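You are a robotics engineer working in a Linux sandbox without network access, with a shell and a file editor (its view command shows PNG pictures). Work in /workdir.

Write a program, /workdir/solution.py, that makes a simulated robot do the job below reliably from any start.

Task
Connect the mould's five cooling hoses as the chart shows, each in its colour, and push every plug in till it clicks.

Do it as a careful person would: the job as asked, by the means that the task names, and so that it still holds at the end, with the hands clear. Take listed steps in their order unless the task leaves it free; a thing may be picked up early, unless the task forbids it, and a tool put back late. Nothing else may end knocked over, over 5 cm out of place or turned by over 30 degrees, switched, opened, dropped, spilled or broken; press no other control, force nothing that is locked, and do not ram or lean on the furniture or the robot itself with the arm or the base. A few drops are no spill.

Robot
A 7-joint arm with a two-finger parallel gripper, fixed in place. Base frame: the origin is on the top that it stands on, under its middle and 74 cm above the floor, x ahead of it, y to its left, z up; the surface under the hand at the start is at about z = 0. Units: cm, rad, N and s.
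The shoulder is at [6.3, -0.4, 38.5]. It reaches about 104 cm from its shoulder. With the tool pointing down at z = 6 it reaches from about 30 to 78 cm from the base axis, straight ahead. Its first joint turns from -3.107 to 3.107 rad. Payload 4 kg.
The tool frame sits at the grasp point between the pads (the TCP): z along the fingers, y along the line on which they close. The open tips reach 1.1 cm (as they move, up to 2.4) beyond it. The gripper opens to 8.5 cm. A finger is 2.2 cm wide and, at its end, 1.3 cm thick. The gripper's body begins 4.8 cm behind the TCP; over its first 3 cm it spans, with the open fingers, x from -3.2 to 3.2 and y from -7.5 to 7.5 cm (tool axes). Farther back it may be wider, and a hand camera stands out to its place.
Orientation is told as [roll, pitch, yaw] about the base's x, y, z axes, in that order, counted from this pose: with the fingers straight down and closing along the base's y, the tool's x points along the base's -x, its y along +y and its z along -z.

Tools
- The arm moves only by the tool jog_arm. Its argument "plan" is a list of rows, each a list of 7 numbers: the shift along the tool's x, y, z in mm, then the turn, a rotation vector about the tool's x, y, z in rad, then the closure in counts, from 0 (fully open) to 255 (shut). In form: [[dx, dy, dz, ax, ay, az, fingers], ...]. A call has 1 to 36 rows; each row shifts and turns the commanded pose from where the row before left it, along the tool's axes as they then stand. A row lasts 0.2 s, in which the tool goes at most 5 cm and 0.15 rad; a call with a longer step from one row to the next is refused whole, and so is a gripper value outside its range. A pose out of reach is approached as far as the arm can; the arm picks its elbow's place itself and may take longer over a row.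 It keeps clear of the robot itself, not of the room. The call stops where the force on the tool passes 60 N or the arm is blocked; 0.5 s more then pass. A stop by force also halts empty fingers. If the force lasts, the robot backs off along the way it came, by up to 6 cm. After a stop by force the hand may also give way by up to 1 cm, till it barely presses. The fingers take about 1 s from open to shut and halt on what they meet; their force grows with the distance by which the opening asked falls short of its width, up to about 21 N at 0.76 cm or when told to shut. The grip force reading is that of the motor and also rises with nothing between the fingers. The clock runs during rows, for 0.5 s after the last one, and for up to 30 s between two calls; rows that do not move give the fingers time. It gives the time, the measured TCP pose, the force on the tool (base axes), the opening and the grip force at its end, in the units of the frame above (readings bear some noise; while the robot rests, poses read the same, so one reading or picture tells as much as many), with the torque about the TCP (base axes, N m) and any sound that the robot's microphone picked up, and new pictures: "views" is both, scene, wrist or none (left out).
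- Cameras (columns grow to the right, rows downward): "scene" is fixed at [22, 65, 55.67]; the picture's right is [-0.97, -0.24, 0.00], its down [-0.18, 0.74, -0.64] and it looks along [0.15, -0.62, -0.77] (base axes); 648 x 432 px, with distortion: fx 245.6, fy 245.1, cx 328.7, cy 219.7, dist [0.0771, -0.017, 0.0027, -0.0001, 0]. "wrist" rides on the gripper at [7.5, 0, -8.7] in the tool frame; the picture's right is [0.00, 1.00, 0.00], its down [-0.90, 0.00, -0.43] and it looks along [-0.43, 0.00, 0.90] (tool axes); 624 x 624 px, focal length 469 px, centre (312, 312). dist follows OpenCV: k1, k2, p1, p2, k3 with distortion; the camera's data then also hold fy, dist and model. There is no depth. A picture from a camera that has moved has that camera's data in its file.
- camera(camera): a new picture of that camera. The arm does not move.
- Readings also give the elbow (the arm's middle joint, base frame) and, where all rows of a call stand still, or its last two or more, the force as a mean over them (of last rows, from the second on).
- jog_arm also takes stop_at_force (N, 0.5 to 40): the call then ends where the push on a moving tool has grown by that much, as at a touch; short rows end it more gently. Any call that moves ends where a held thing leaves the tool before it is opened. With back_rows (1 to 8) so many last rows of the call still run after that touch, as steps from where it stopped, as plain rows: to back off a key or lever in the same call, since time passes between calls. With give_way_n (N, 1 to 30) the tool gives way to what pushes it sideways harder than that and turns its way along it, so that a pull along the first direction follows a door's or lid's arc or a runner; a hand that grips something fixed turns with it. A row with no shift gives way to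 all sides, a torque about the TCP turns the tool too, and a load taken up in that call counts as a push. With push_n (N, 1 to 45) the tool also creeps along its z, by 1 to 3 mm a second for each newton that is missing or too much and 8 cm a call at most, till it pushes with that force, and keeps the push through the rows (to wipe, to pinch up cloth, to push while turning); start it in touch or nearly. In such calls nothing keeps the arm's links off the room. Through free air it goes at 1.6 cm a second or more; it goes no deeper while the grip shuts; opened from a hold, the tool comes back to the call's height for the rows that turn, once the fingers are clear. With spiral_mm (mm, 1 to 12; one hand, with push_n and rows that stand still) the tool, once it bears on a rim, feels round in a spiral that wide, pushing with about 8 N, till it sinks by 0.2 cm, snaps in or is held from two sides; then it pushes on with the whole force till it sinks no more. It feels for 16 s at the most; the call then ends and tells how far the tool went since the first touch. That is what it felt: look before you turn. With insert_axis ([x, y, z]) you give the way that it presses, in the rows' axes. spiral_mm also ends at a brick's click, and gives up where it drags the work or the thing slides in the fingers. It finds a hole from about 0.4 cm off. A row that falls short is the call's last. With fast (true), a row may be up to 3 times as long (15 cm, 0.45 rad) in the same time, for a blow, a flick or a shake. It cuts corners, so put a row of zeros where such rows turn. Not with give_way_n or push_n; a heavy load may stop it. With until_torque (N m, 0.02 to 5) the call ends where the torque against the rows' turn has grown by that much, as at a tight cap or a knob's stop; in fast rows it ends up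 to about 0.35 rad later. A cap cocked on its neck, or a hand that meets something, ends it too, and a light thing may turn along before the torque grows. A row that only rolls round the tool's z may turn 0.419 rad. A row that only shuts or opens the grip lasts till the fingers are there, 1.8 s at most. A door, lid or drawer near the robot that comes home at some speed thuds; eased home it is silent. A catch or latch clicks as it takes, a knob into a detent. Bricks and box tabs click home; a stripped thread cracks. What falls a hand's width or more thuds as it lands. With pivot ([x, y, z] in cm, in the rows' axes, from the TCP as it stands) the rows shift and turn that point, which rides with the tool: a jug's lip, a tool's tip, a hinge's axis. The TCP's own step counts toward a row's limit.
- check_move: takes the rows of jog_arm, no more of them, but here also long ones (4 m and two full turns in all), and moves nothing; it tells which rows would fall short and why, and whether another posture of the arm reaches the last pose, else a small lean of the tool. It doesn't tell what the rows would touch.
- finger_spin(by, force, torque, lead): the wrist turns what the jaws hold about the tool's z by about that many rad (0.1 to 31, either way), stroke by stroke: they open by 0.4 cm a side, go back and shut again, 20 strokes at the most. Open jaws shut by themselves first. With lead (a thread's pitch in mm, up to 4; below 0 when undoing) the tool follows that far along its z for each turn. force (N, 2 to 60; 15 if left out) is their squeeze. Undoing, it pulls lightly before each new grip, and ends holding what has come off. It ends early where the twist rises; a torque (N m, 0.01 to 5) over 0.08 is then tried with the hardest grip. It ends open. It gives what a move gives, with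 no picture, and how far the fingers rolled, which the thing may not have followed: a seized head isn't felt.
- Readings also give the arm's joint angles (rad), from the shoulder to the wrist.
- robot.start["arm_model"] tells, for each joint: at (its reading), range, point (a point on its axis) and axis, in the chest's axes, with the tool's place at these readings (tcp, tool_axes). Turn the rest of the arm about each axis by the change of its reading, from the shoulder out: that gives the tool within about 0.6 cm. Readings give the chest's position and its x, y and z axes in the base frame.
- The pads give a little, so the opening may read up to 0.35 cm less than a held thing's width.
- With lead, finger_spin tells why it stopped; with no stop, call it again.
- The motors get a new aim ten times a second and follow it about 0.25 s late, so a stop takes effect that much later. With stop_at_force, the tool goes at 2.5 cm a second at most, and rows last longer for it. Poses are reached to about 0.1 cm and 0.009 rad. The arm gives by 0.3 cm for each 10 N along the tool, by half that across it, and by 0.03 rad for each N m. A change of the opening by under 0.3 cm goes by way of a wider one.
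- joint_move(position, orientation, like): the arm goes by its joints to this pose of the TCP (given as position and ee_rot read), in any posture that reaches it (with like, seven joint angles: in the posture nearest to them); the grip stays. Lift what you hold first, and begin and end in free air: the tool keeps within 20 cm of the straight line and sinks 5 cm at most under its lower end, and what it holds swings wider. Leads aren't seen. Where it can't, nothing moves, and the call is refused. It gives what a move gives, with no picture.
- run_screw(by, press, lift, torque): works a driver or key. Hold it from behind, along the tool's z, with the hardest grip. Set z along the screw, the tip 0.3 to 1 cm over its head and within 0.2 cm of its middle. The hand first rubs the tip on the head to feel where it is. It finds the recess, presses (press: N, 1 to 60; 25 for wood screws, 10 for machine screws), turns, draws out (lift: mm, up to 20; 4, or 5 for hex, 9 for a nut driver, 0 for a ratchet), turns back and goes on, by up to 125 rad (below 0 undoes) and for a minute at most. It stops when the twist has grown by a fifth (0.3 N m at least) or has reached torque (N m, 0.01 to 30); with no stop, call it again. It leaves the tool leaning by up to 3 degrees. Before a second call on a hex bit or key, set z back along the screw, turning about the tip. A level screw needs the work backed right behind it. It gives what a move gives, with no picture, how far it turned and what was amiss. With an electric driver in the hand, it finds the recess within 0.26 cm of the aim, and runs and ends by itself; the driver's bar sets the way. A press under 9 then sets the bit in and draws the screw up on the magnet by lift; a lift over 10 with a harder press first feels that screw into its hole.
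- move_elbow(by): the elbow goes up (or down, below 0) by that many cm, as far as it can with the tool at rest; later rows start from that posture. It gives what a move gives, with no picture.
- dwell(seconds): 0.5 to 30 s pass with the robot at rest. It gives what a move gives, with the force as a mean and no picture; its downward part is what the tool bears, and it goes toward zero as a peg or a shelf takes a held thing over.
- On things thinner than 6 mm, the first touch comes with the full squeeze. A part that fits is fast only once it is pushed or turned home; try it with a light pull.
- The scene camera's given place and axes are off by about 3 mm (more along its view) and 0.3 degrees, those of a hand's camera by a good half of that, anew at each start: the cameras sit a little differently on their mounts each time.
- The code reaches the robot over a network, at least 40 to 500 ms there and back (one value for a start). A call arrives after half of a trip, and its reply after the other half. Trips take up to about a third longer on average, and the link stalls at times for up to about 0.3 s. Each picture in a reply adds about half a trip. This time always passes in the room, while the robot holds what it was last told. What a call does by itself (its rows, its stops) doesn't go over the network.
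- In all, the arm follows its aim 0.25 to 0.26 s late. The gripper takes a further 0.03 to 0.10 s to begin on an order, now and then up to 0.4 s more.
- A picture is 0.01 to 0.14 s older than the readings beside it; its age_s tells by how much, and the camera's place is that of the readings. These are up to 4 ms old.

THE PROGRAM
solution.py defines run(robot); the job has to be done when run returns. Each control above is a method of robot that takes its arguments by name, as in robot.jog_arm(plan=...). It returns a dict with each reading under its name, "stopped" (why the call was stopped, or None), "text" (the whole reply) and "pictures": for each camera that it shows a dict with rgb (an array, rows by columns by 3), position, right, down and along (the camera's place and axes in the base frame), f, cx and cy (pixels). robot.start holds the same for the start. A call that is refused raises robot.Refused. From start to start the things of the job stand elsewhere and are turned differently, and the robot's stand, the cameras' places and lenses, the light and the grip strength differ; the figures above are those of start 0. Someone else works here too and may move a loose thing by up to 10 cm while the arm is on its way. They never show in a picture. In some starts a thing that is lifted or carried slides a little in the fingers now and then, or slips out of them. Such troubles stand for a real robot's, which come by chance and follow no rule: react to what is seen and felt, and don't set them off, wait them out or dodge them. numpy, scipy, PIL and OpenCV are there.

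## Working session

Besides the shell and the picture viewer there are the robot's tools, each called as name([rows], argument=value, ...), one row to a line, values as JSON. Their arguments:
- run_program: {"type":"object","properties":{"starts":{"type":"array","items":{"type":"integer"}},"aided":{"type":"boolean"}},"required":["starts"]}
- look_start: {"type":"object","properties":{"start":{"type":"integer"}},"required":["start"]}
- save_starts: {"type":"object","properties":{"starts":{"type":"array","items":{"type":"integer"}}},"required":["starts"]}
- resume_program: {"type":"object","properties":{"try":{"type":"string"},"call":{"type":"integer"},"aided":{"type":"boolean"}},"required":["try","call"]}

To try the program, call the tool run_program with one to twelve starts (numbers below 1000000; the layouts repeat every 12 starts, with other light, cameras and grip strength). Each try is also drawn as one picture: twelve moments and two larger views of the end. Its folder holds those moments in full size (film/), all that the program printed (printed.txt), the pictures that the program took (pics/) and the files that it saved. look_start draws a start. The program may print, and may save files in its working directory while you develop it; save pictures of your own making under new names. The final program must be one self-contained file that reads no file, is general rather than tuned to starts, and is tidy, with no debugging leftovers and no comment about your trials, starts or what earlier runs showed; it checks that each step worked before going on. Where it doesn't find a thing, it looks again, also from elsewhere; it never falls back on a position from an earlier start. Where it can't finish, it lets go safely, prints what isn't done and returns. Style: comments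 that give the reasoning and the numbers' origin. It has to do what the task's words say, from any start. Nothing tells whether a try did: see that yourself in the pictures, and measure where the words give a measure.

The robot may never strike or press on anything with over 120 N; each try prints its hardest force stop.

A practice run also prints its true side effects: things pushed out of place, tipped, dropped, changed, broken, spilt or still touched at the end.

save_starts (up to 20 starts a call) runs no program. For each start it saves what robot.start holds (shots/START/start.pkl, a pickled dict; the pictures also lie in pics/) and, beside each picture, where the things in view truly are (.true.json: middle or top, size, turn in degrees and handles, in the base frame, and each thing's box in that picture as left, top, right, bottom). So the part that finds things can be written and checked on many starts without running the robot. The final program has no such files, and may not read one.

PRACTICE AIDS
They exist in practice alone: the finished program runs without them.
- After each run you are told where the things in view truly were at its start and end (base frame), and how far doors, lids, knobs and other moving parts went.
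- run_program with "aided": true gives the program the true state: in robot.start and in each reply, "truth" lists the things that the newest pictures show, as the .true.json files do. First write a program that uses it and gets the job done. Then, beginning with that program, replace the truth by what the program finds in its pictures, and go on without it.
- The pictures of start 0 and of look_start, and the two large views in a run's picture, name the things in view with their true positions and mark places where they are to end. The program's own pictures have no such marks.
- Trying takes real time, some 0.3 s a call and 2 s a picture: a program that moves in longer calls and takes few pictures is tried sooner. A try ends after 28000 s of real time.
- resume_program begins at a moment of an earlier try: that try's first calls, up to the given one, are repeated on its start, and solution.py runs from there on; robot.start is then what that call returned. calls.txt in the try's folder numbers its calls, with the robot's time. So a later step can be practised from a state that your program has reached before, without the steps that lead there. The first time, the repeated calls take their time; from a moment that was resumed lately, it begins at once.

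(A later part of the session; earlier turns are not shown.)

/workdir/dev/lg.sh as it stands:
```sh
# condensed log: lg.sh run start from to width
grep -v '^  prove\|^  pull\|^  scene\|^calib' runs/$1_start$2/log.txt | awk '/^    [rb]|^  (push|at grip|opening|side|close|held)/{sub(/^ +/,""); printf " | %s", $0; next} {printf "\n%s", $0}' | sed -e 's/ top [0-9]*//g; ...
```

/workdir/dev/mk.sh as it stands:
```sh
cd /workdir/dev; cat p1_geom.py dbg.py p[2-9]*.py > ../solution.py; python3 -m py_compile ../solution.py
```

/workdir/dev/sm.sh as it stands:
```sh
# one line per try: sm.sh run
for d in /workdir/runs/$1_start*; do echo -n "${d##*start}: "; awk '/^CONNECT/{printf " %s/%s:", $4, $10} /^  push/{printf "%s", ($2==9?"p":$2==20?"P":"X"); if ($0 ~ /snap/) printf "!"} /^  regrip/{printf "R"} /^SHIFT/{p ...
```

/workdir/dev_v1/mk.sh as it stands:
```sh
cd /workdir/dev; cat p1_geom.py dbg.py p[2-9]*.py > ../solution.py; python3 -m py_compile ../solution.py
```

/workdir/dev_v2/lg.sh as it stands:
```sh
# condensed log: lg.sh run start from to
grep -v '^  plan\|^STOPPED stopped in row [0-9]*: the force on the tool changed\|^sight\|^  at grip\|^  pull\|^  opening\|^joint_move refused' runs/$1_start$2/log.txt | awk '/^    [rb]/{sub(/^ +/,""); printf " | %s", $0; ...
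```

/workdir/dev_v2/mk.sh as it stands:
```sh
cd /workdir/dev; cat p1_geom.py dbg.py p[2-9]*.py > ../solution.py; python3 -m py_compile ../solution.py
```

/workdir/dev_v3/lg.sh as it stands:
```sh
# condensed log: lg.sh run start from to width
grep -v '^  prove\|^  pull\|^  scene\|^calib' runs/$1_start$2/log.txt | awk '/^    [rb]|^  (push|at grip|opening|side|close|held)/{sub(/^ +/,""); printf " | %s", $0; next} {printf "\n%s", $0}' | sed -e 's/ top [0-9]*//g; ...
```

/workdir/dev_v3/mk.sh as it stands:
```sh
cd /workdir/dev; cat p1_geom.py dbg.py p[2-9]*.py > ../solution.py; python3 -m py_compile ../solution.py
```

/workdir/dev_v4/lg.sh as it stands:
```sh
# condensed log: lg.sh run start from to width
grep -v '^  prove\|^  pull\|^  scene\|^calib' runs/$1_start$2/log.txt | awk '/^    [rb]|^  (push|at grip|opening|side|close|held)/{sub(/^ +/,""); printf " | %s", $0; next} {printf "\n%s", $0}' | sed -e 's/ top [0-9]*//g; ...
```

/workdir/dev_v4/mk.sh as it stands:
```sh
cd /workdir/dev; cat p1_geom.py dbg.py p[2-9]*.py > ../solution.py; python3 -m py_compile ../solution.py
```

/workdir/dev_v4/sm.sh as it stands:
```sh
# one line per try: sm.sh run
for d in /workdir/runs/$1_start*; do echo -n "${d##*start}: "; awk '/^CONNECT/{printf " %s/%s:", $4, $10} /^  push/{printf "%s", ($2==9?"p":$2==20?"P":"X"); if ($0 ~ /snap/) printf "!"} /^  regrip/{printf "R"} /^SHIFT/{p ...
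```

```bash
cd /workdir; cat dev/e8.py; for r in 019 020 021 022 023 024 025 026 027 028; do echo "== $r"; tail -n 9 runs/${r}_start21/log.txt | cut -c1-170; done
```

```text
def go(job):
    arm, st = job.arm, job.station
    st.survey()
    hose = [h for h in st.hoses if h.colour == 'black'][0]
    spine = hose.spine(); L = st.local(spine); pin = st.world((10.2, 5.9, 0))
    if L[0, 1] > L[-1, 1]: spine, L = spine[::-1], L[::-1]
    spine[:, 2] = 1.1; idx = np.flatnonzero((L[:, 1] > 11) & (L[:, 1] < 20)); axes = unit(np.gradient(spine, axis=0))[idx]

    p, R, which, lean, _ = holds(spine[idx], axes, LEANS[[0, 1, 3]], ROLLS[[0, 1, 23]])
    price = crowding(st.room(hose), p, R); ok = np.isfinite(price); p, R, price, lean = p[ok], R[ok], price[ok], lean[ok]
    pl = st.planner(READY)
    q, owner, pr = reachable(pl, p, R, price)
    steps, good = arm.kin.slide(q, p[owner] + st.axes @ [3, 10, 3], R[owner])
    print(len(q), good.sum())
    for k in np.argsort(np.where(good, pr, np.inf)):
        hold = Pose(p[owner[k]], R[owner[k]], q[k])
        if way_in(pl, hold)(arm.q): break
    print('lean', np.degrees(lean[owner[k]]), st.local(hold.p), hold.R[:, 2] @ st.axes)
    def rep(what):
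        r = arm.robot.dwell(seconds=0.5); arm.read(r)
        print(what, st.local(arm.p), 'F', np.array(r['wrist_force']) @ st.axes, arm.opening)
    arm.fingers(READY); arm.travel(way_in(pl, hold)); job.grip(hold.p, hold.R, 0.4, 1.9); rep('taken')
    x = st.local(arm.p); arm.line(st.world((9.0, x[1] - 0.5, x[2] + 3.5)), step=0.5, stop_at_force=15); rep('up')
    R0 = arm.R; tipz = 1.9 * R0[:, 2]; r0 = norm(arm.p + tipz - pin) - 0.5
    for k in range(24):
        az, el = np.radians([(60, 20), (115, 20), (90, 45)][k % 3])
        out = st.axes @ [-math.cos(az) * math.cos(el), math.sin(az) * math.cos(el), math.sin(el)]
        R = spin(UP * (math.pi / 2 - az) * 0.6) @ R0
        p0 = pin + r0 * out - 1.9 * R[:, 2]
        arm.line(p0 - out, R, step=1.5)
        arm.line(p0 + 4.5 * out, R, step=1, rest=3); was = arm.stopped
        r = arm.robot.dwell(seconds=0.5); arm.read(r)
        print(k, '%.2f %.0f' % (norm(arm.p + 1.9 * arm.R[:, 2] - pin), norm(r['wrist_force'])), str(was)[17:40], end=' | ' if k % 3 < 2 else '\n')
        if norm(r['wrist_force']) < 2 and not was and norm(arm.p + 1.9 * arm.R[:, 2] - pin) > r0 + 4: break
        arm.line(p0 - out, R, step=1.5)
    st.picture(); job.release(); arm.line(arm.p + 5 * UP); st.look(st.world((9, 25, 25)), st.world((10, 6, 1)))
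== 019
  opening 0.66
STOPPED stopped in row 2: the arm was blocked; the commanded pose is now the measured one at 111.7
STOPPED stopped in row 2: the arm was blocked; the commanded pose is now the measured one at 129.3
STOPPED stopped in row 2: the arm was blocked; the commanded pose is now the measured one at 147.0
STOPPED stopped in row 2: the arm was blocked; the commanded pose is now the measured one at 183.0
STOPPED stopped in row 2: the arm was blocked; the commanded pose is now the measured one at 194.3
STOPPED stopped in row 2: the arm was blocked; the commanded pose is now the measured one at 205.5
STOPPED stopped in row 2: the arm was blocked; the commanded pose is now the measured one at 216.8
HEARD thud at 237.2
== 020
  at grip [ 0.02 -0.04  0.01] None
  opening 0.62
== 021
  at grip [-0.1   0.    0.05] None
  opening 0.65
STOPPED the force on the tool passed its limit at 60 N (the readings are from after the stop); the commanded pose is now the measured one at 69.7
STOPPED stopped in row 15: the arm was blocked; the commanded pose is now the measured one at 84.9
STOPPED stopped in row 10: the arm was blocked; the commanded pose is now the measured one at 88.4
STOPPED stopped in row 9: the arm was blocked (hand on something outside); the commanded pose is now the measured one at 91.9
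== 022
survey 1 4 views t 180 cpu 9
    red 0.38 shown 0.97 [11 21  1] 0.89 [-44  23   1] 0.00 top 1
    red 0.15 [-36  15   1] 0.89 [18 19  1] 0.87 top 1
    blue 0.15 shown 0.96 [-37   8   1] 0.90 [ 9 17  1] 0.83 top 1
    blue 0.19 [25 26  1] 0.77 [-22  23   1] 0.85 top 1
    black 0.34 [15  5  1] 0.67 [ 6 30  1] 0.66 top 2
  at grip [0.03 0.04 0.01] None
  opening 0.7
== 023
    blue 0.18 [-22  23   1] 0.85 [25 26  1] 0.79 top 1
    blue 0.15 [ 9 17  1] 0.82 [-37   8   1] 0.90 top 1
    black 0.35 shown 0.88 [ 6 30  2] 0.64 [15  5  1] 0.66 top 2
  at grip [-0.04  0.04 -0.01] None
  opening 0.63
STOPPED stopped in row 26: the arm was blocked; the commanded pose is now the measured one at 226.9
STOPPED stopped in row 25: the arm was blocked; the commanded pose is now the measured one at 234.7
STOPPED stopped in row 25: the arm was blocked; the commanded pose is now the measured one at 242.7
STOPPED stopped in row 25: the arm was blocked; the commanded pose is now the measured one at 250.5
== 024
survey 1 4 views t 180 cpu 8
    red 0.40 shown 0.97 [11 21  1] 0.89 [-44  23   2] 0.00 top 1
    red 0.13 [18 19  1] 0.87 [-36  15   1] 0.92 top 1
    blue 0.15 [ 9 17  1] 0.83 [-37   8   1] 0.89 top 1
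    blue 0.18 [25 26  1] 0.78 [-22  23   1] 0.86 top 1
    black 0.31 [15  5  1] 0.67 [ 6 30  1] 0.65 top 2
== 025
survey 1 4 views t 180 cpu 8
    red 0.14 [18 19  1] 0.89 [-36  15   1] 0.89 top 1
    red 0.38 shown 0.97 [11 21  1] 0.86 [-44  23   1] 0.00 top 1
    blue 0.18 [-22  23   1] 0.85 [25 26  1] 0.77 top 1
    blue 0.16 [ 9 17  1] 0.83 [-37   8   1] 0.89 top 1
    black 0.35 [15  5  1] 0.64 [ 6 30  2] 0.63 top 3
  at grip [-0.05 -0.04 -0.01] None
  opening 0.01
== 026
    blue 0.19 [-22  23   1] 0.86 [25 26  1] 0.78 top 1
    blue 0.15 [ 9 17  1] 0.84 [-37   8   1] 0.90 top 1
    black 0.35 [15  5  1] 0.66 [ 6 30  1] 0.65 top 2
  at grip [-0.04  0.01 -0.08] None
  opening 0.67
STOPPED stopped in row 1: the arm was blocked; the commanded pose is now the measured one at 239.1
STOPPED stopped in row 25: the arm was blocked; the commanded pose is now the measured one at 247.0
STOPPED stopped in row 25: the arm was blocked; the commanded pose is now the measured one at 255.2
STOPPED stopped in row 25: the arm was blocked; the commanded pose is now the measured one at 263.4
== 027
    red 0.39 shown 0.97 [11 21  1] 0.86 [-44  23   0] 0.00 top 1
    blue 0.19 [-22  23   1] 0.87 [25 26  1] 0.78 top 1
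    blue 0.14 [ 9 17  1] 0.83 [-37   8   1] 0.90 top 1
    black 0.34 [15  5  1] 0.66 [ 6 30  1] 0.65 top 2
  at grip [-0.01  0.05 -0.06] None
  opening 0.63
STOPPED stopped in row 13: the arm was blocked; the commanded pose is now the measured one at 223.8
STOPPED stopped in row 25: the arm was blocked (hand on something outside); the commanded pose is now the measured one at 229.9
STOPPED stopped in row 24: the arm was blocked; the commanded pose is now the measured one at 235.3
== 028
STOPPED stopped in row 9: the arm was blocked; the commanded pose is now the measured one at 295.9
STOPPED stopped in row 8: the arm was blocked; the commanded pose is now the measured one at 310.2
STOPPED stopped in row 9: the arm was blocked; the commanded pose is now the measured one at 317.0
STOPPED stopped in row 8: the arm was blocked; the commanded pose is now the measured one at 330.6
STOPPED stopped in row 9: the arm was blocked; the commanded pose is now the measured one at 337.5
STOPPED stopped in row 8: the arm was blocked; the commanded pose is now the measured one at 351.9
STOPPED stopped in row 9: the arm was blocked; the commanded pose is now the measured one at 358.6
STOPPED stopped in row 8: the arm was blocked; the commanded pose is now the measured one at 372.2
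STOPPED stopped in row 9: the arm was blocked; the commanded pose is now the measured one at 378.9
```

```bash
cd /workdir; sh dev/mk.sh; df -h /workdir | tail -1
```

```text
/dev/vda        252G  2.6G   79G   4% /
```

run_program(starts=[36,37,38,39,40,41,42,43,44,45,46,47])

```text
start 36: the program ran to its end; ended at 1445 s after 648 calls; force stops 0; side effects: none; picture: runs/031_start36/film.png
truly, at the start (base frame, cm): blue hose middle [38.4, 35.4, 0.8]; hose plug middle [61.6, 36.7, 0.8], turned 137.0 degrees; hose plug middle [16.4, 28.3, 1.5], turned -86.0 degrees; red hose middle [34.2, 33.9, 0.5]; hose plug middle [61.7, 32.8, 0.8], turned 160.0 degrees; hose plug middle [6.9, 36.7, 0.8], turned 174.0 degrees; blue hose middle [31.4, 28.6, 0.5]; hose plug middle [54.9, 28.8, 0.8], turned 7.0 degrees; hose plug middle [7.9, 28.9, 0.8], turned -7.0 degrees; black hose middle [36.4, 19.0, 0.5]; hose plug middle [51.9, 18.6, 0.8], turned 5.0 degrees; hose plug middle [20.9, 20.1, 0.8], turned -5.0 degrees; red hose middle [40.8, 21.1, 0.5]; hose plug middle [68.2, 17.8, 0.8], turned 143.0 degrees; hose plug middle [13.5, 24.3, 0.8], turned 180.0 degrees; hose chart middle [62.0, -6.5, 13.3], turned 178.0 degrees
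truly, at the end (base frame, cm): blue hose middle [36.6, 12.7, 22.1]; hose plug middle [27.8, 13.8, 9.1], turned 137.0 degrees; hose plug middle [44.5, 13.9, 11.6], turned -29.0 degrees; red hose middle [32.2, 8.5, 24.0]; hose plug middle [44.5, 8.2, 11.6], turned -105.0 degrees; hose plug middle [22.2, 8.3, 9.1], turned 23.0 degrees; blue hose middle [38.4, 8.0, 21.8]; hose plug middle [50.5, 8.2, 11.6], turned -105.0 degrees; hose plug middle [27.8, 8.2, 9.1], turned -86.0 degrees; black hose middle [52.9, 14.3, 20.1]; hose plug middle [50.5, 13.9, 11.6], turned 142.0 degrees; hose plug middle [55.5, 13.7, 11.6], turned -45.0 degrees; red hose middle [38.8, 11.3, 22.2]; hose plug middle [55.5, 8.2, 11.6], turned -90.0 degrees; hose plug middle [22.2, 13.8, 9.1], turned -26.0 degrees
Looking again: the plug lies too tight.

start 37: the program ran to its end; ended at 1425 s after 620 calls; force stops 0; side effects: none; picture: runs/031_start37/film.png
truly, at the start (base frame, cm): blue hose middle [23.8, 63.5, 0.5]; hose plug middle [42.3, 77.8, 0.8], turned -151.0 degrees; hose plug middle [5.2, 49.3, 0.8], turned -151.0 degrees; red hose middle [15.7, 47.2, 1.0]; hose plug middle [25.4, 72.5, 1.0], turned -101.0 degrees; hose plug middle [0.8, 24.4, 0.8], turned 46.0 degrees; blue hose middle [19.8, 58.1, 0.8]; hose plug middle [32.3, 78.0, 0.8], turned 38.0 degrees; hose plug middle [6.1, 39.2, 0.8], turned 47.0 degrees; black hose middle [26.1, 48.1, 0.5]; hose plug middle [36.1, 60.0, 0.8], turned 113.0 degrees; hose plug middle [15.9, 36.4, 0.8], turned 47.0 degrees; red hose middle [21.1, 48.5, 0.7]; hose plug middle [41.6, 66.7, 0.8], turned 47.0 degrees; hose plug middle [-0.9, 32.0, 0.8], turned 39.0 degrees
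truly, at the end (base frame, cm): blue hose middle [26.5, 38.3, 22.4]; hose plug middle [32.3, 44.8, 11.6], turned 9.0 degrees; hose plug middle [20.5, 33.0, 9.1], turned 151.0 degrees; red hose middle [30.6, 38.5, 22.2]; hose plug middle [44.1, 48.6, 11.6], turned 74.0 degrees; hose plug middle [16.6, 29.0, 9.1], turned 151.0 degrees; blue hose middle [32.6, 37.0, 21.8]; hose plug middle [40.5, 45.0, 11.6], turned 80.0 degrees; hose plug middle [24.5, 29.0, 9.1], turned 151.0 degrees; black hose middle [38.2, 51.4, 20.0]; hose plug middle [40.1, 52.5, 11.6], turned 3.0 degrees; hose plug middle [36.5, 49.1, 11.6], turned -158.0 degrees; red hose middle [29.1, 32.1, 24.0]; hose plug middle [36.3, 40.8, 11.6], turned 68.0 degrees; hose plug middle [20.5, 25.0, 9.1], turned 151.0 degrees
Looking again: the plug has slid in the fingers.

start 38: the program ran to its end; ended at 1449 s after 756 calls; force stops 0; side effects: hs blue hose2 a on the floor; hs blue hose2 b on the floor; picture: runs/031_start38/film.png
truly, at the start (base frame, cm): blue hose middle [52.5, 45.8, 0.5]; hose plug middle [76.0, 46.8, 0.8], turned 178.0 degrees; hose plug middle [29.0, 45.2, 0.8], turned -167.0 degrees; red hose middle [56.5, 37.5, 0.5]; hose plug middle [83.6, 32.7, 0.8], turned 67.0 degrees; hose plug middle [29.3, 40.2, 0.8], turned 21.0 degrees; blue hose middle [45.4, 34.9, 0.7]; hose plug middle [68.5, 38.9, 0.8], turned -175.0 degrees; hose plug middle [22.3, 31.1, 0.8], turned -14.0 degrees; black hose middle [47.2, 29.4, 0.5]; hose plug middle [62.7, 29.3, 0.8], turned 0.0 degrees; hose plug middle [31.7, 29.4, 0.8], turned 1.0 degrees; red hose middle [55.9, 32.5, 0.7]; hose plug middle [83.3, 30.8, 0.8], turned 80.0 degrees; hose plug middle [28.7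, 36.1, 0.8], turned 169.0 degrees
truly, at the end (base frame, cm): blue hose middle [48.9, 17.5, 21.8]; hose plug middle [60.5, 18.2, 11.6], turned -28.0 degrees; hose plug middle [37.8, 18.2, 9.1], turned 120.0 degrees; red hose middle [49.3, 23.1, 22.0]; hose plug middle [65.5, 18.2, 11.6], turned -75.0 degrees; hose plug middle [32.2, 23.8, 9.1], turned -2.0 degrees; blue hose middle [34.1, 53.1, -73.4]; hose plug middle [18.3, 37.2, -73.2], turned 116.0 degrees; hose plug middle [40.6, 74.7, -73.2], turned -1.0 degrees; black hose middle [67.6, 29.2, 14.2]; hose plug middle [72.2, 33.9, 2.7], turned -51.0 degrees; hose plug middle [60.6, 23.8, 11.7], turned 136.0 degrees; red hose middle [43.5, 19.3, 24.0]; hose plug middle [32.2, 18.2, 9.1], turned -35.0 degrees; hose plug middle [54.5, 18.2, 11.6], turned 121.0 degrees; hose chart middle [89.0, 4.8, 13.3], turned -162.0 degrees
Giving up: the work doesn't get on.
Not done: the blue hose from A to 6.
Not done: the black hose from 4 to 1.

start 39: the program ran to its end; ended at 1184 s after 528 calls; force stops 0; side effects: none; picture: runs/031_start39/film.png
truly, at the start (base frame, cm): blue hose middle [28.1, 44.4, 0.5]; hose plug middle [44.6, 61.1, 0.8], turned -139.0 degrees; hose plug middle [11.3, 27.9, 0.8], turned -124.0 degrees; red hose middle [39.0, 48.6, 0.5]; hose plug middle [59.1, 67.5, 0.8], turned -151.0 degrees; hose plug middle [18.6, 30.2, 0.8], turned -135.0 degrees; blue hose middle [38.0, 29.4, 0.5]; hose plug middle [55.4, 45.2, 0.8], turned 58.0 degrees; hose plug middle [20.3, 13.9, 0.8], turned -87.0 degrees; black hose middle [46.3, 38.2, 1.0]; hose plug middle [54.8, 51.1, 0.8], turned 50.0 degrees; hose plug middle [36.4, 26.3, 0.9], turned -132.0 degrees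; red hose middle [45.4, 43.7, 0.5]; hose plug middle [63.8, 64.1, 0.8], turned 123.0 degrees; hose plug middle [26.4, 23.8, 0.8], turned 61.0 degrees
truly, at the end (base frame, cm): blue hose middle [49.9, 25.7, 21.7]; hose plug middle [58.2, 34.4, 11.6], turned -60.0 degrees; hose plug middle [42.2, 18.4, 9.1], turned 20.0 degrees; red hose middle [45.3, 22.9, 24.0]; hose plug middle [38.2, 14.4, 9.1], turned 76.0 degrees; hose plug middle [54.0, 30.2, 11.6], turned -179.0 degrees; blue hose middle [43.7, 27.7, 22.3]; hose plug middle [50.0, 34.2, 11.6], turned 134.0 degrees; hose plug middle [38.2, 22.3, 9.1], turned 136.0 degrees; black hose middle [55.9, 40.6, 20.0]; hose plug middle [54.2, 38.4, 11.6], turned 57.0 degrees; hose plug middle [57.8, 41.9, 11.6], turned 121.0 degrees; red hose middle [48.0, 27.3, 22.2]; hose plug middle [61.7, 38.0, 11.6], turned -45.0 degrees; hose plug middle [34.2, 18.4, 9.1], turned 75.0 degrees

start 40: the program ran to its end; ended at 1005 s after 458 calls; force stops 0; side effects: none; picture: runs/031_start40/film.png
truly, at the start (base frame, cm): blue hose middle [19.0, 61.3, 0.5]; hose plug middle [35.5, 78.1, 0.8], turned -139.0 degrees; hose plug middle [2.3, 44.8, 0.8], turned -124.0 degrees; red hose middle [16.8, 53.9, 0.5]; hose plug middle [36.1, 73.5, 0.8], turned -146.0 degrees; hose plug middle [-2.8, 34.6, 0.8], turned -133.0 degrees; blue hose middle [29.4, 55.4, 0.8]; hose plug middle [48.2, 69.3, 0.8], turned 42.0 degrees; hose plug middle [9.8, 42.5, 0.8], turned 39.0 degrees; black hose middle [30.0, 52.9, 0.5]; hose plug middle [38.7, 65.7, 0.8], turned 61.0 degrees; hose plug middle [20.1, 40.9, 0.8], turned 46.0 degrees; red hose middle [26.9, 54.0, 0.5]; hose plug middle [45.1, 74.6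, 0.8], turned 55.0 degrees; hose plug middle [8.5, 33.7, 0.8], turned 34.0 degrees
truly, at the end (base frame, cm): blue hose middle [36.1, 40.2, 21.7]; hose plug middle [44.1, 48.6, 11.6], turned 37.0 degrees; hose plug middle [28.0, 32.5, 9.1], turned 135.0 degrees; red hose middle [33.7, 34.6, 23.7]; hose plug middle [39.9, 44.3, 11.6], turned 13.0 degrees; hose plug middle [24.0, 28.6, 9.1], turned 166.0 degrees; blue hose middle [29.9, 41.9, 22.4]; hose plug middle [35.9, 48.3, 11.6], turned 9.0 degrees; hose plug middle [24.0, 36.5, 9.1], turned 143.0 degrees; black hose middle [42.0, 53.8, 20.1]; hose plug middle [43.7, 56.1, 11.6], turned 0.0 degrees; hose plug middle [40.1, 52.5, 11.6], turned 96.0 degrees; red hose middle [32.8, 43.1, 22.0]; hose plug middle [47.6, 52.1, 11.6], turned -31.0 degrees; hose plug middle [20.1, 32.5, 9.1], turned 0.0 degrees

start 41: the program ran to its end; ended at 1548 s after 706 calls; force stops 0; side effects: none; picture: runs/031_start41/film.png
truly, at the start (base frame, cm): blue hose middle [26.7, 48.5, 0.5]; hose plug middle [43.1, 65.3, 0.8], turned -139.0 degrees; hose plug middle [10.0, 32.0, 0.8], turned -124.0 degrees; red hose middle [34.9, 39.4, 1.0]; hose plug middle [49.5, 62.7, 0.8], turned 52.0 degrees; hose plug middle [18.7, 17.4, 0.8], turned 48.0 degrees; blue hose middle [40.5, 42.3, 0.7]; hose plug middle [59.3, 56.1, 0.8], turned 87.0 degrees; hose plug middle [19.3, 32.6, 0.8], turned 18.0 degrees; black hose middle [41.0, 39.2, 1.0]; hose plug middle [51.1, 51.0, 0.8], turned 142.0 degrees; hose plug middle [30.8, 27.6, 0.8], turned -44.0 degrees; red hose middle [37.4, 41.2, 0.5]; hose plug middle [56.3, 61.0, 0.8], turned 87.0 degrees; hose plug middle [16.1, 23.9, 0.8], turned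 28.0 degrees
truly, at the end (base frame, cm): blue hose middle [43.0, 25.5, 21.8]; hose plug middle [51.1, 34.5, 11.6], turned -60.0 degrees; hose plug middle [35.1, 18.4, 9.1], turned 107.0 degrees; red hose middle [40.4, 28.1, 16.0]; hose plug middle [54.6, 38.0, 11.6], turned 147.0 degrees; hose plug middle [27.2, 18.4, 9.1], turned -120.0 degrees; blue hose middle [35.4, 28.9, 22.2]; hose plug middle [42.9, 34.2, 11.6], turned 179.0 degrees; hose plug middle [31.1, 22.3, 9.1], turned 81.0 degrees; black hose middle [48.6, 40.4, 20.1]; hose plug middle [47.1, 38.4, 11.6], turned -111.0 degrees; hose plug middle [50.7, 41.9, 11.6], turned -74.0 degrees; red hose middle [38.4, 23.7, 14.0]; hose plug middle [31.1, 14.5, 9.1], turned -115.0 degrees; hose plug middle [46.9, 30.2, 11.6], turned -137.0 degrees
Looking again: something is in the fingers' way.
Looking again: something is in the fingers' way.
Looking again: the fingers didn't close on what they were to take.
Looking again: no plug can be reached.

start 42: the program ran to its end; ended at 1275 s after 580 calls; force stops 0; side effects: none; picture: runs/031_start42/film.png
truly, at the start (base frame, cm): blue hose middle [13.8, 48.6, 0.5]; hose plug middle [29.7, 65.9, 0.8], turned -137.0 degrees; hose plug middle [-2.4, 31.5, 0.8], turned -121.0 degrees; red hose middle [12.8, 43.4, 0.5]; hose plug middle [31.9, 63.2, 0.8], turned -150.0 degrees; hose plug middle [-6.7, 24.0, 0.8], turned -132.0 degrees; blue hose middle [17.0, 42.4, 0.5]; hose plug middle [33.5, 59.2, 0.8], turned 62.0 degrees; hose plug middle [0.2, 25.9, 0.8], turned -117.0 degrees; black hose middle [22.4, 41.2, 1.0]; hose plug middle [34.7, 50.4, 0.8], turned 37.0 degrees; hose plug middle [8.4, 34.7, 1.4], turned 137.0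 degrees; red hose middle [24.8, 44.4, 0.5]; hose plug middle [42.5, 65.4, 0.8], turned -163.0 degrees; hose plug middle [7.0, 23.4, 0.8], turned -116.0 degrees
truly, at the end (base frame, cm): blue hose middle [26.0, 31.2, 22.4]; hose plug middle [32.3, 37.7, 11.6], turned -60.0 degrees; hose plug middle [20.5, 25.9, 9.1], turned 138.0 degrees; red hose middle [27.3, 26.5, 23.9]; hose plug middle [36.3, 33.7, 11.6], turned -60.0 degrees; hose plug middle [20.5, 17.9, 9.1], turned -45.0 degrees; blue hose middle [32.4, 29.0, 21.8]; hose plug middle [40.6, 37.9, 11.6], turned -62.0 degrees; hose plug middle [24.4, 21.9, 9.1], turned 123.0 degrees; black hose middle [40.9, 45.2, 18.5]; hose plug middle [36.6, 42.0, 11.6], turned -34.0 degrees; hose plug middle [40.1, 45.4, 11.6], turned 101.0 degrees; red hose middle [33.1, 35.5, 15.2]; hose plug middle [44.1, 41.5, 11.6], turned -61.0 degrees; hose plug middle [16.6, 22.0, 9.2], turned -3.0 degrees
Looking again: something is in the fingers' way.

start 43: the program ran to its end; ended at 1108 s after 523 calls; force stops 0; side effects: none; picture: runs/031_start43/film.png
truly, at the start (base frame, cm): blue hose middle [23.3, 64.5, 0.5]; hose plug middle [40.4, 80.6, 0.8], turned -142.0 degrees; hose plug middle [5.9, 48.7, 0.8], turned -122.0 degrees; red hose middle [18.7, 47.5, 0.9]; hose plug middle [41.6, 61.4, 1.1], turned 170.0 degrees; hose plug middle [0.0, 27.7, 0.8], turned -42.0 degrees; blue hose middle [20.5, 51.3, 0.8]; hose plug middle [37.6, 67.2, 0.8], turned 64.0 degrees; hose plug middle [1.5, 37.7, 0.8], turned 61.0 degrees; black hose middle [26.5, 47.5, 0.5]; hose plug middle [37.0, 58.8, 0.8], turned -89.0 degrees; hose plug middle [15.7, 36.3, 0.8], turned 46.0 degrees; red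 hose middle [23.8, 47.9, 0.5]; hose plug middle [41.3, 69.2, 0.8], turned 93.0 degrees; hose plug middle [6.0, 26.9, 0.8], turned 11.0 degrees
truly, at the end (base frame, cm): blue hose middle [37.7, 38.8, 21.4]; hose plug middle [44.1, 48.6, 11.6], turned 0.0 degrees; hose plug middle [28.0, 32.5, 9.1], turned 166.0 degrees; red hose middle [34.3, 40.2, 21.2]; hose plug middle [47.6, 52.1, 11.6], turned 92.0 degrees; hose plug middle [20.1, 32.5, 9.1], turned 150.0 degrees; blue hose middle [34.3, 41.9, 20.5]; hose plug middle [35.9, 48.3, 11.6], turned -22.0 degrees; hose plug middle [24.1, 36.5, 9.1], turned 135.0 degrees; black hose middle [42.1, 54.7, 20.1]; hose plug middle [40.1, 52.6, 11.6], turned -18.0 degrees; hose plug middle [43.7, 56.0, 11.6], turned -179.0 degrees; red hose middle [34.0, 34.2, 23.6]; hose plug middle [39.8, 44.3, 11.6], turned 75.0 degrees; hose plug middle [24.1, 28.6, 9.1], turned 150.0 degrees

start 44: the program ran to its end; ended at 1071 s after 554 calls; force stops 0; side effects: none; picture: runs/031_start44/film.png
truly, at the start (base frame, cm): blue hose middle [53.8, -23.5, 0.5]; hose plug middle [69.5, -40.8, 0.8], turned 123.0 degrees; hose plug middle [39.9, -4.7, 0.8], turned 125.0 degrees; red hose middle [42.0, -13.3, 0.7]; hose plug middle [64.9, -27.7, 0.8], turned 157.0 degrees; hose plug middle [23.5, 6.6, 0.8], turned -157.0 degrees; blue hose middle [36.6, -13.9, 0.5]; hose plug middle [54.4, -29.4, 0.8], turned 134.0 degrees; hose plug middle [19.1, 1.8, 0.8], turned 151.0 degrees; black hose middle [36.9, -22.7, 0.9]; hose plug middle [46.1, -35.2, 0.8], turned -59.0 degrees; hose plug middle [26.9, -10.9, 0.9], turned 133.0 degrees; red hose middle [36.7, -21.1, 0.5]; hose plug middle [57.4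, -38.8, 0.8], turned 119.0 degrees; hose plug middle [14.6, -4.9, 0.8], turned 173.0 degrees
truly, at the end (base frame, cm): blue hose middle [29.4, -32.1, 21.8]; hose plug middle [38.0, -40.5, 11.6], turned -166.0 degrees; hose plug middle [22.0, -24.4, 9.1], turned 10.0 degrees; red hose middle [25.1, -27.8, 24.0]; hose plug middle [33.8, -36.3, 11.6], turned -165.0 degrees; hose plug middle [18.0, -20.5, 9.1], turned -30.0 degrees; blue hose middle [30.2, -27.0, 22.3]; hose plug middle [37.7, -32.3, 11.6], turned -151.0 degrees; hose plug middle [25.9, -20.5, 9.1], turned 56.0 degrees; black hose middle [44.0, -38.0, 20.1]; hose plug middle [42.0, -36.5, 11.6], turned 139.0 degrees; hose plug middle [45.5, -40.1, 11.6], turned -148.0 degrees; red hose middle [31.8, -29.4, 22.2]; hose plug middle [41.5, -44.0, 11.6], turned -142.0 degrees; hose plug middle [21.9, -16.6, 9.1], turned -78.0 degrees

start 45: the program ran to its end; ended at 1163 s after 572 calls; force stops 2, the hardest at 60 N; side effects: none; picture: runs/031_start45/film.png
truly, at the start (base frame, cm): blue hose middle [61.3, -32.3, 0.5]; hose plug middle [79.1, -47.7, 0.8], turned 134.0 degrees; hose plug middle [43.8, -16.6, 0.8], turned 151.0 degrees; red hose middle [46.8, -21.4, 0.5]; hose plug middle [65.6, -41.4, 0.8], turned 118.0 degrees; hose plug middle [28.4, -1.0, 0.8], turned 136.0 degrees; blue hose middle [41.9, -30.3, 0.5]; hose plug middle [61.5, -43.2, 0.8], turned 142.0 degrees; hose plug middle [22.4, -17.1, 0.8], turned 159.0 degrees; black hose middle [48.2, -43.7, 0.5]; hose plug middle [57.7, -56.1, 0.8], turned -108.0 degrees; hose plug middle [39.1, -31.1, 0.8], turned -59.0 degrees; red hose middle [48.6, -30.6, 0.5]; hose plug middle [69.6, -48.4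, 0.8], turned 125.0 degrees; hose plug middle [28.0, -12.4, 0.8], turned 142.0 degrees; hose chart middle [31.5, -72.8, 13.3], turned 138.0 degrees
truly, at the end (base frame, cm): blue hose middle [36.0, -36.4, 22.2]; hose plug middle [29.4, -31.1, 9.1], turned -138.0 degrees; hose plug middle [41.3, -42.9, 11.6], turned 76.0 degrees; red hose middle [34.9, -40.5, 22.2]; hose plug middle [45.1, -54.6, 11.6], turned -135.0 degrees; hose plug middle [25.4, -27.2, 9.1], turned -75.0 degrees; blue hose middle [33.3, -42.9, 21.8]; hose plug middle [41.6, -51.1, 11.6], turned -19.0 degrees; hose plug middle [25.5, -35.0, 9.1], turned 59.0 degrees; black hose middle [47.6, -44.2, 0.5]; hose plug middle [58.2, -55.7, 0.8], turned -44.0 degrees; hose plug middle [38.2, -31.9, 0.8], turned -60.0 degrees; red hose middle [29.1, -38.7, 24.0]; hose plug middle [37.3, -46.9, 11.6], turned -15.0 degrees; hose plug middle [21.5, -31.1, 9.1], turned 45.0 degrees
Looking again: the hose is caught.
Looking again: the hose is caught.
Looking again: something is in the fingers' way.
Looking again: the hose is caught.
Looking again: a black hose is trapped.
Looking again: a black hose is trapped.
Giving up: a black hose is trapped.
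Not done: the black hose from 4 to 1.

start 46: the program ran to its end; ended at 1544 s after 708 calls; force stops 0; side effects: none; picture: runs/031_start46/film.png
truly, at the start (base frame, cm): blue hose middle [61.9, 25.0, 0.5]; hose plug middle [85.4, 25.2, 0.8], turned 176.0 degrees; hose plug middle [38.4, 25.2, 0.8], turned -169.0 degrees; red hose middle [43.7, 22.2, 0.5]; hose plug middle [71.2, 21.9, 0.8], turned 166.0 degrees; hose plug middle [16.2, 23.1, 0.8], turned -179.0 degrees; blue hose middle [47.0, 18.0, 0.5]; hose plug middle [70.5, 18.2, 0.8], turned 176.0 degrees; hose plug middle [23.5, 18.2, 0.8], turned -170.0 degrees; black hose middle [59.5, 13.1, 0.5]; hose plug middle [74.9, 14.7, 0.8], turned 9.0 degrees; hose plug middle [44.0, 12.4, 0.8], turned -2.0 degrees; red hose middle [49.5, 11.2, 0.5]; hose plug middle [76.9, 12.8, 0.8], turned 166.0 degrees; hose plug middle [22.0, 11.1, 0.8], turned 176.0 degrees
truly, at the end (base frame, cm): blue hose middle [49.0, -2.6, 21.7]; hose plug middle [60.5, -1.8, 11.6], turned 9.0 degrees; hose plug middle [37.8, -1.8, 9.1], turned 105.0 degrees; red hose middle [42.5, -1.8, 24.0]; hose plug middle [54.5, -1.8, 11.6], turned -106.0 degrees; hose plug middle [32.2, -1.8, 9.1], turned 30.0 degrees; blue hose middle [45.8, 3.2, 22.4]; hose plug middle [54.5, 3.8, 11.6], turned -41.0 degrees; hose plug middle [37.8, 3.8, 9.1], turned 105.0 degrees; black hose middle [62.7, 3.1, 20.1]; hose plug middle [65.5, 3.8, 11.6], turned -46.0 degrees; hose plug middle [60.5, 3.8, 11.6], turned 53.0 degrees; red hose middle [48.8, 0.1, 22.2]; hose plug middle [65.5, -1.9, 11.6], turned -32.0 degrees; hose plug middle [32.2, 3.8, 9.1], turned 105.0 degrees
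Looking again: the plug didn't find socket 5.
Looking again: the plug didn't find socket 5.
Looking again: the plug didn't find socket 2.

start 47: the program ran to its end; ended at 802 s after 393 calls; force stops 0; side effects: hs blue hose2 a is still touched; hs blue hose2 is still touched; hs blue hose2 b does not stay where it was left; picture: runs/031_start47/film.png
truly, at the start (base frame, cm): blue hose middle [56.6, -10.0, 0.5]; hose plug middle [33.0, -10.0, 0.8], turned -4.0 degrees; hose plug middle [80.1, -10.4, 0.8], turned 10.0 degrees; red hose middle [52.4, 3.2, 0.5]; hose plug middle [24.9, 3.4, 0.8], turned -25.0 degrees; hose plug middle [79.8, 3.8, 0.8], turned -3.0 degrees; blue hose middle [46.1, 7.3, 5.9]; hose plug middle [41.9, 25.7, 2.4], turned -147.0 degrees; hose plug middle [60.5, -7.6, 0.9], turned 57.0 degrees; black hose middle [53.4, 6.4, 0.5]; hose plug middle [37.9, 7.1, 0.8], turned 179.0 degrees; hose plug middle [68.9, 5.5, 0.8], turned 176.0 degrees; red hose middle [45.3, -1.2, 0.5]; hose plug middle [18.6, -6.8, 0.8], turned 2.0 degrees; hose plug middle [72.6, 0.2, 0.8], turned 4.0 degrees; hose chart middle [37.5, 36.7, 13.3], turned 5.0 degrees
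truly, at the end (base frame, cm): blue hose middle [56.1, 17.3, 21.7]; hose plug middle [44.5, 16.8, 11.6], turned -136.0 degrees; hose plug middle [67.2, 16.8, 9.1], turned -74.0 degrees; red hose middle [62.3, 16.8, 24.1]; hose plug middle [50.5, 16.7, 11.6], turned 72.0 degrees; hose plug middle [72.8, 16.8, 9.1], turned -91.0 degrees; blue hose middle [71.4, -3.1, 28.1]; hose plug middle [71.5, -20.5, 39.0], turned 166.0 degrees; hose plug middle [67.4, 10.7, 9.7], turned 12.0 degrees; black hose middle [53.5, 6.7, 0.5]; hose plug middle [38.0, 7.1, 0.8], turned 176.0 degrees; hose plug middle [69.0, 6.2, 0.8], turned 179.0 degrees; red hose middle [56.0, 14.6, 22.3]; hose plug middle [39.5, 16.8, 11.6], turned 150.0 degrees; hose plug middle [72.8, 11.2, 9.1], turned -84.0 degrees
Looking again: the plug has slid in the fingers.
Giving up: the arm stopped: the arm was blocked.
Not done: the blue hose from A to 6.
Not done: the black hose from 4 to 1.
```

```bash
cd /workdir; sh dev/sm.sh 031; sh dev/lg.sh 031 38 12 80 330
```

```text
36:  3/45:ppP!X shift-blue B/35:pppP!X 5/45:ppP!X D/45:<thud>pP!X 2/12:pP!X C/45:pP!X A/45:(T) shift-blue A/35:ppP!X shift-blue 6/35:pP!X shift-black 1/45:ppP!X 4/45:pP!X
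37:  D/45:pP!X 5/25:pP!X B/45:pP!X shift-blue 3/45:pP!X shift-red C/45:pP!X shift-red 2/45:pP!X A/45:pP!X 6/45:pP!X shift-black 1/55:(T) 1/55:pppP!X 4/45:pP!X
38:  B/45:pP!X 3/35:pP!X 5/45:pP!X D/35:pppP!X 2/35:pP!X C/35:pP!X shift-blue shift-blue<thud><thud,> shift-black 4/45:pP!X shift-black shift-black shift-black shift-black shift-black shift-black shift-black shift-black shift-black
39:  3/45:pP!X B/45:pP!X 5/45:pP!X shift-red D/45:pP!X 2/45:pP!X C/12:pP!X A/35:pPX!X shift-blue 6/35:pP!X shift-black 1/55:pP!X 4/45:pP!X
40:  D/45:pP!X 5/45:pP!X B/45:pP!X 3/45:pP!X 2/35:pppP!X C/45:pP!X A/35:pP!X 6/35:pP!X 1/12:pppPX!X 4/55:ppP!X
41:  3/45:pP!X B/45:pP!X shift-red 5/45:pP!X shift-red(T) shift-red(T) shift-red D/35:pP!X 2/45:pP!X C/35:pP!X shift-blue shift-blue A/25:(T) 6/45:pP!X shift-blue A/45:pP!X(T) shift-black 1/45:pP!X 4/45:pP!X
42:  3/45:ppP!X B/45:pP!X 5/45:pP!X shift-red D/45:pP!X 2/45:pP!X C/45:pP!X 1/55:pP!X 4/45:ppppP!X 6/45:ppP!X shift-blue(T) shift-blue A/45:pP!X
43:  B/45:pP!X 3/45:pP!X D/45:pP!X shift-red shift-red 5/45:pP!X C/45:pP!X 2/45:pP!X A/35:pP!X 6/55:pP!X shift-black 1/45:pP!X 4/45:pP!X
44:  5/45:pP!X D/45:pP!X 3/45:ppP!X B/45:pP!X 2/45:pP!X shift-red shift-red C/35:pP!X 6/45:ppP!X A/45:pP!X shift-black 1/45:pP!X 4/45:pP!X
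45:  B/25:pP!X 3/35:pP!X D/45:pP!X 5/35:pP!X 2/45:pP!X C/35:pP!X 6/45:pP!X A/35:pP!X shift-black<S><S>(T) shift-black(T) shift-black(T) shift-black(T)(T)(T)
46:  5/45:ppppppp(T) B/35:pP!X 3/45:pP!X 5/45:ppppppp(T) 5/45:pP!X D/45:pP!X C/35:pppP!X shift-red 2/45:ppppppp(T) 2/45:pP!X A/45:pP!X 6/45:pP!X 1/45:pP!X 4/45:ppP!X
47:  shift-blue B/45:pP!X 3/45:(T) 3/35:pP!X 5/25:pppP!X D/45:pP!X C/35:pP!X 2/45:<thud>pP!X A/35:pP!X<S>
survey 6 4 views t 441 | red 0.28 D 5 | red 0.21 2 [-27 22 1] 0.85 | blue 0.38 3 B | blue 0.15 [8 18 1] 0.88 [-38 10 1] 0.84 | black 0.25 [-28 8 1] 0.69 [2 8 1] 0.78
CONNECT red 1 C price 2.1 risk 0.4 lean 35 | close score 0.86 moved [0.01 -0.02 0.06] [0. -0.01 -0. ] | at grip [0.01 -0.02 -0.01] None | opening 1.52 | side 90 fall -10 | held score 0.80 moved [-0.03 -0.07 -0.02] [0. -0. -0.] | push 9 [0.1 -0.07 -0.82] False | push 20 [0.04 -0.06 -1.42] snap True | push 10 [0.04 -0.05 -1.42] Tr
survey 7 4 views t 516 | red 0.48 D 5 | red 0.38 C 2 | blue 0.42 B 3 | blue 0.29 [-10 8 2] 0.78 [-33 -4 3] 0.54 | black 0.30 [3 8 1] 0.76 [-28 8 1] 0.69
 shift blue price 0.7 0.6 turn -14 rise 9 [-19.31 2.09 18.97] -> [-14.46 15.32 3.67]
SHIFT blue | at grip [-0.05 -0.04 -0.01] None | opening 0.6
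survey 8 4 views t 567 | red 0.30 D 5 | red 0.28 C 2 | blue 0.32 3 B | blue 0.34 [-1 20 1] 0.87 [-26 0 9] 0.30 | black 0.27 [-28 8 1] 0.67 [2 8 1] 0.77
 shift blue price 0.7 0.1 turn -48 rise 10 [-18.23 14.75 18.07] -> [-20.03 16.71 3. ]
SHIFT blue | at grip [0. 0.04 0.01] None | opening 0.62
HEARD thud at 598.7
HEARD thud, thud at 603.1
survey 9 4 views t 622 | red 0.25 5 D | red 0.23 2 C | blue 0.30 B 3 | black 0.25 [2 8 1] 0.77 [-28 8 1] 0.69
survey 10 7 views t 640 | red 0.19 5 D | red 0.16 2 C | blue 0.23 3 B | black 0.28 [-28 8 1] 0.70 [2 8 1] 0.77
 shift black price 0.3 2.4 turn -8 rise 5 [-12.3 8.23 2.72] -> [-10.26 17.34 2.99]
SHIFT black | at grip [-0.07 -0. 0.01] None | opening 0.66
survey 11 4 views t 697 | red 0.29 5 D | red 0.19 C 2 | blue 0.24 B 3 | black 0.22 [-24 24 1] 0.79 [1 8 1] 0.78
survey 12 7 views t 714 | red 0.19 5 D | red 0.17 2 C | blue 0.22 B 3 | black 0.27 [1 8 1] 0.76 [-24 24 1] 0.77
CONNECT black 1 4 price 1.9 risk 0.1 lean 45 | close score 0.81 moved [0.04 0.01 0.12] [-0.03 -0. 0.03] | at grip [0.04 0. 0.02] None | opening 1.5 | side 135 fall 52 | held score 0.55 moved [-0.01 -0.08 0.02] [0.01 -0.01 -0.01] | push 9 [0.07 -0. -0.79] False | push 20 [0.09 -0.04 -1.42] snap True | push 10 [0.06 -0.03 -1.42] T
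survey 13 4 views t 797 | red 0.26 D 5 | red 0.24 C 2 | blue 0.34 3 B | black 0.27 4 [12 15 3] 0.64
survey 14 7 views t 816 | red 0.18 5 D | red 0.17 2 C | blue 0.24 3 B | black 0.31 4 [12 15 3] 0.54
 shift black price 0.1 0.4 turn -6 rise 5 [10.88 15.5 4.11] -> [12.08 14.41 4.11]
SHIFT black | at grip [-0.03 0.04 -0.04] None | opening 1.55
survey 15 4 views t 864 | red 0.29 D 5 | red 0.26 C 2 | blue 0.44 B 3 | black 0.27 4 [13 14 3] 0.64
survey 16 7 views t 884 | red 0.20 5 D | red 0.18 2 C | blue 0.28 3 B | black 0.29 4 [13 14 3] 0.57
 shift black price 0.1 0.6 turn 6 rise 5 [11.74 14.05 5.66] -> [10.51 15.15 5.66]
SHIFT black | at grip [-0.01 0.01 -0. ] None | opening 1.47
survey 17 4 views t 933 | red 0.28 D 5 | red 0.25 2 C | blue 0.43 B 3 | black 0.27 4 [12 15 3] 0.64
survey 18 7 views t 954 | red 0.19 5 D | red 0.19 2 C | blue 0.28 B 3 | black 0.30 4 [12 15 3] 0.56
 shift black price 0.1 0.9 turn -6 rise 6 [9.9 13.78 8.09] -> [10.95 12.79 8.09]
SHIFT black | at grip [-0.02 0.05 0.02] None | opening 0.61
survey 19 4 views t 1005 | red 0.28 5 D | red 0.26 2 C | blue 0.39 3 B | black 0.26 4 [13 14 3] 0.63
survey 20 7 views t 1025 | red 0.19 5 D | red 0.18 2 C | blue 0.28 B 3 | black 0.28 4 [13 14 3] 0.56
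 shift black price 0.1 1.1 turn -6 rise 7 [10.49 12.45 9.76] -> [11.41 11.4 9.76]
SHIFT black | at grip [-0.02 0.02 -0.02] None | opening 0.6
survey 21 4 views t 1074 | red 0.30 5 D | red 0.25 2 C | blue 0.40 B 3 | black 0.28 4 [14 13 3] 0.61
survey 22 7 views t 1093 | red 0.21 5 D | red 0.16 2 C | blue 0.27 3 B | black 0.30 4 [14 13 3] 0.53
 shift black price 0.1 0.7 turn 6 rise 5 [11.89 12.54 7.07] -> [10.89 13.6 7.07]
SHIFT black | at grip [-0. 0.01 0.03] None | opening 0.6
survey 23 4 views t 1141 | red 0.27 5 D | red 0.26 C 2 | blue 0.44 B 3 | black 0.28 4 [13 14 3] 0.62
survey 24 7 views t 1162 | red 0.20 5 D | red 0.17 2 C | blue 0.28 B 3 | black 0.28 4 [13 14 3] 0.56
 shift black price 0.1 1.6 turn -6 rise 8 [9.55 11.75 12.41] -> [10.43 10.77 12.41]
SHIFT black | at grip [-0.08 -0.01 0. ] None | opening 0.59
survey 25 4 views t 1212 | red 0.28 5 D | red 0.25 C 2 | blue 0.41 B 3 | black 0.27 4 [14 12 3] 0.62
survey 26 7 views t 1232 | red 0.19 5 D | red 0.18 2 C | blue 0.29 B 3 | black 0.30 4 [14 12 3] 0.53
 shift black price 0.1 0.9 turn 6 rise 5 [12.62 12.52 4.44] -> [11.54 13.73 4.44]
SHIFT black | at grip [-0. 0.01 -0.03] None | opening 1.5
survey 27 4 views t 1281 | red 0.28 5 D | red 0.25 2 C | blue 0.42 B 3 | black 0.29 4 [13 13 3] 0.60
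survey 28 7 views t 1301 | red 0.19 5 D | red 0.18 2 C | blue 0.28 B 3 | black 0.28 4 [13 14 3] 0.54
 shift black price 0.0 2.0 turn -5 rise 8 [10.03 11.08 14.36] -> [10.76 10.15 14.36]
SHIFT black | at grip [-0.05 0.03 -0.07] None | opening 0.67
survey 29 4 views t 1350 | red 0.28 5 D | red 0.26 2 C | blue 0.39 B 3 | black 0.27 4 [13 12 3] 0.61
survey 30 7 views t 1370 | red 0.19 D 5 | red 0.18 C 2 | blue 0.29 B 3 | black 0.33 4 [13 12 3] 0.52
 shift black price 0.1 1.1 turn 7 rise 8 [11.44 10.87 10.57] -> [10.35 12.17 10.57]
SHIFT black | at grip [-0.06 -0. -0.01] None | opening 0.57
survey 31 4 views t 1430 | red 0.29 5 D | red 0.19 2 C | blue 0.23 B 3 | black 0.30 4 [12 13 3] 0.62
survey 32 7 views t 1449 | red 0.19 5 D | red 0.17 2 C | blue 0.23 B 3 | black 0.28 4 [12 13 3] 0.54
GIVING UP the work doesn't get on
END ['2', '3', '4', '5', 'B', 'C', 'D']
```

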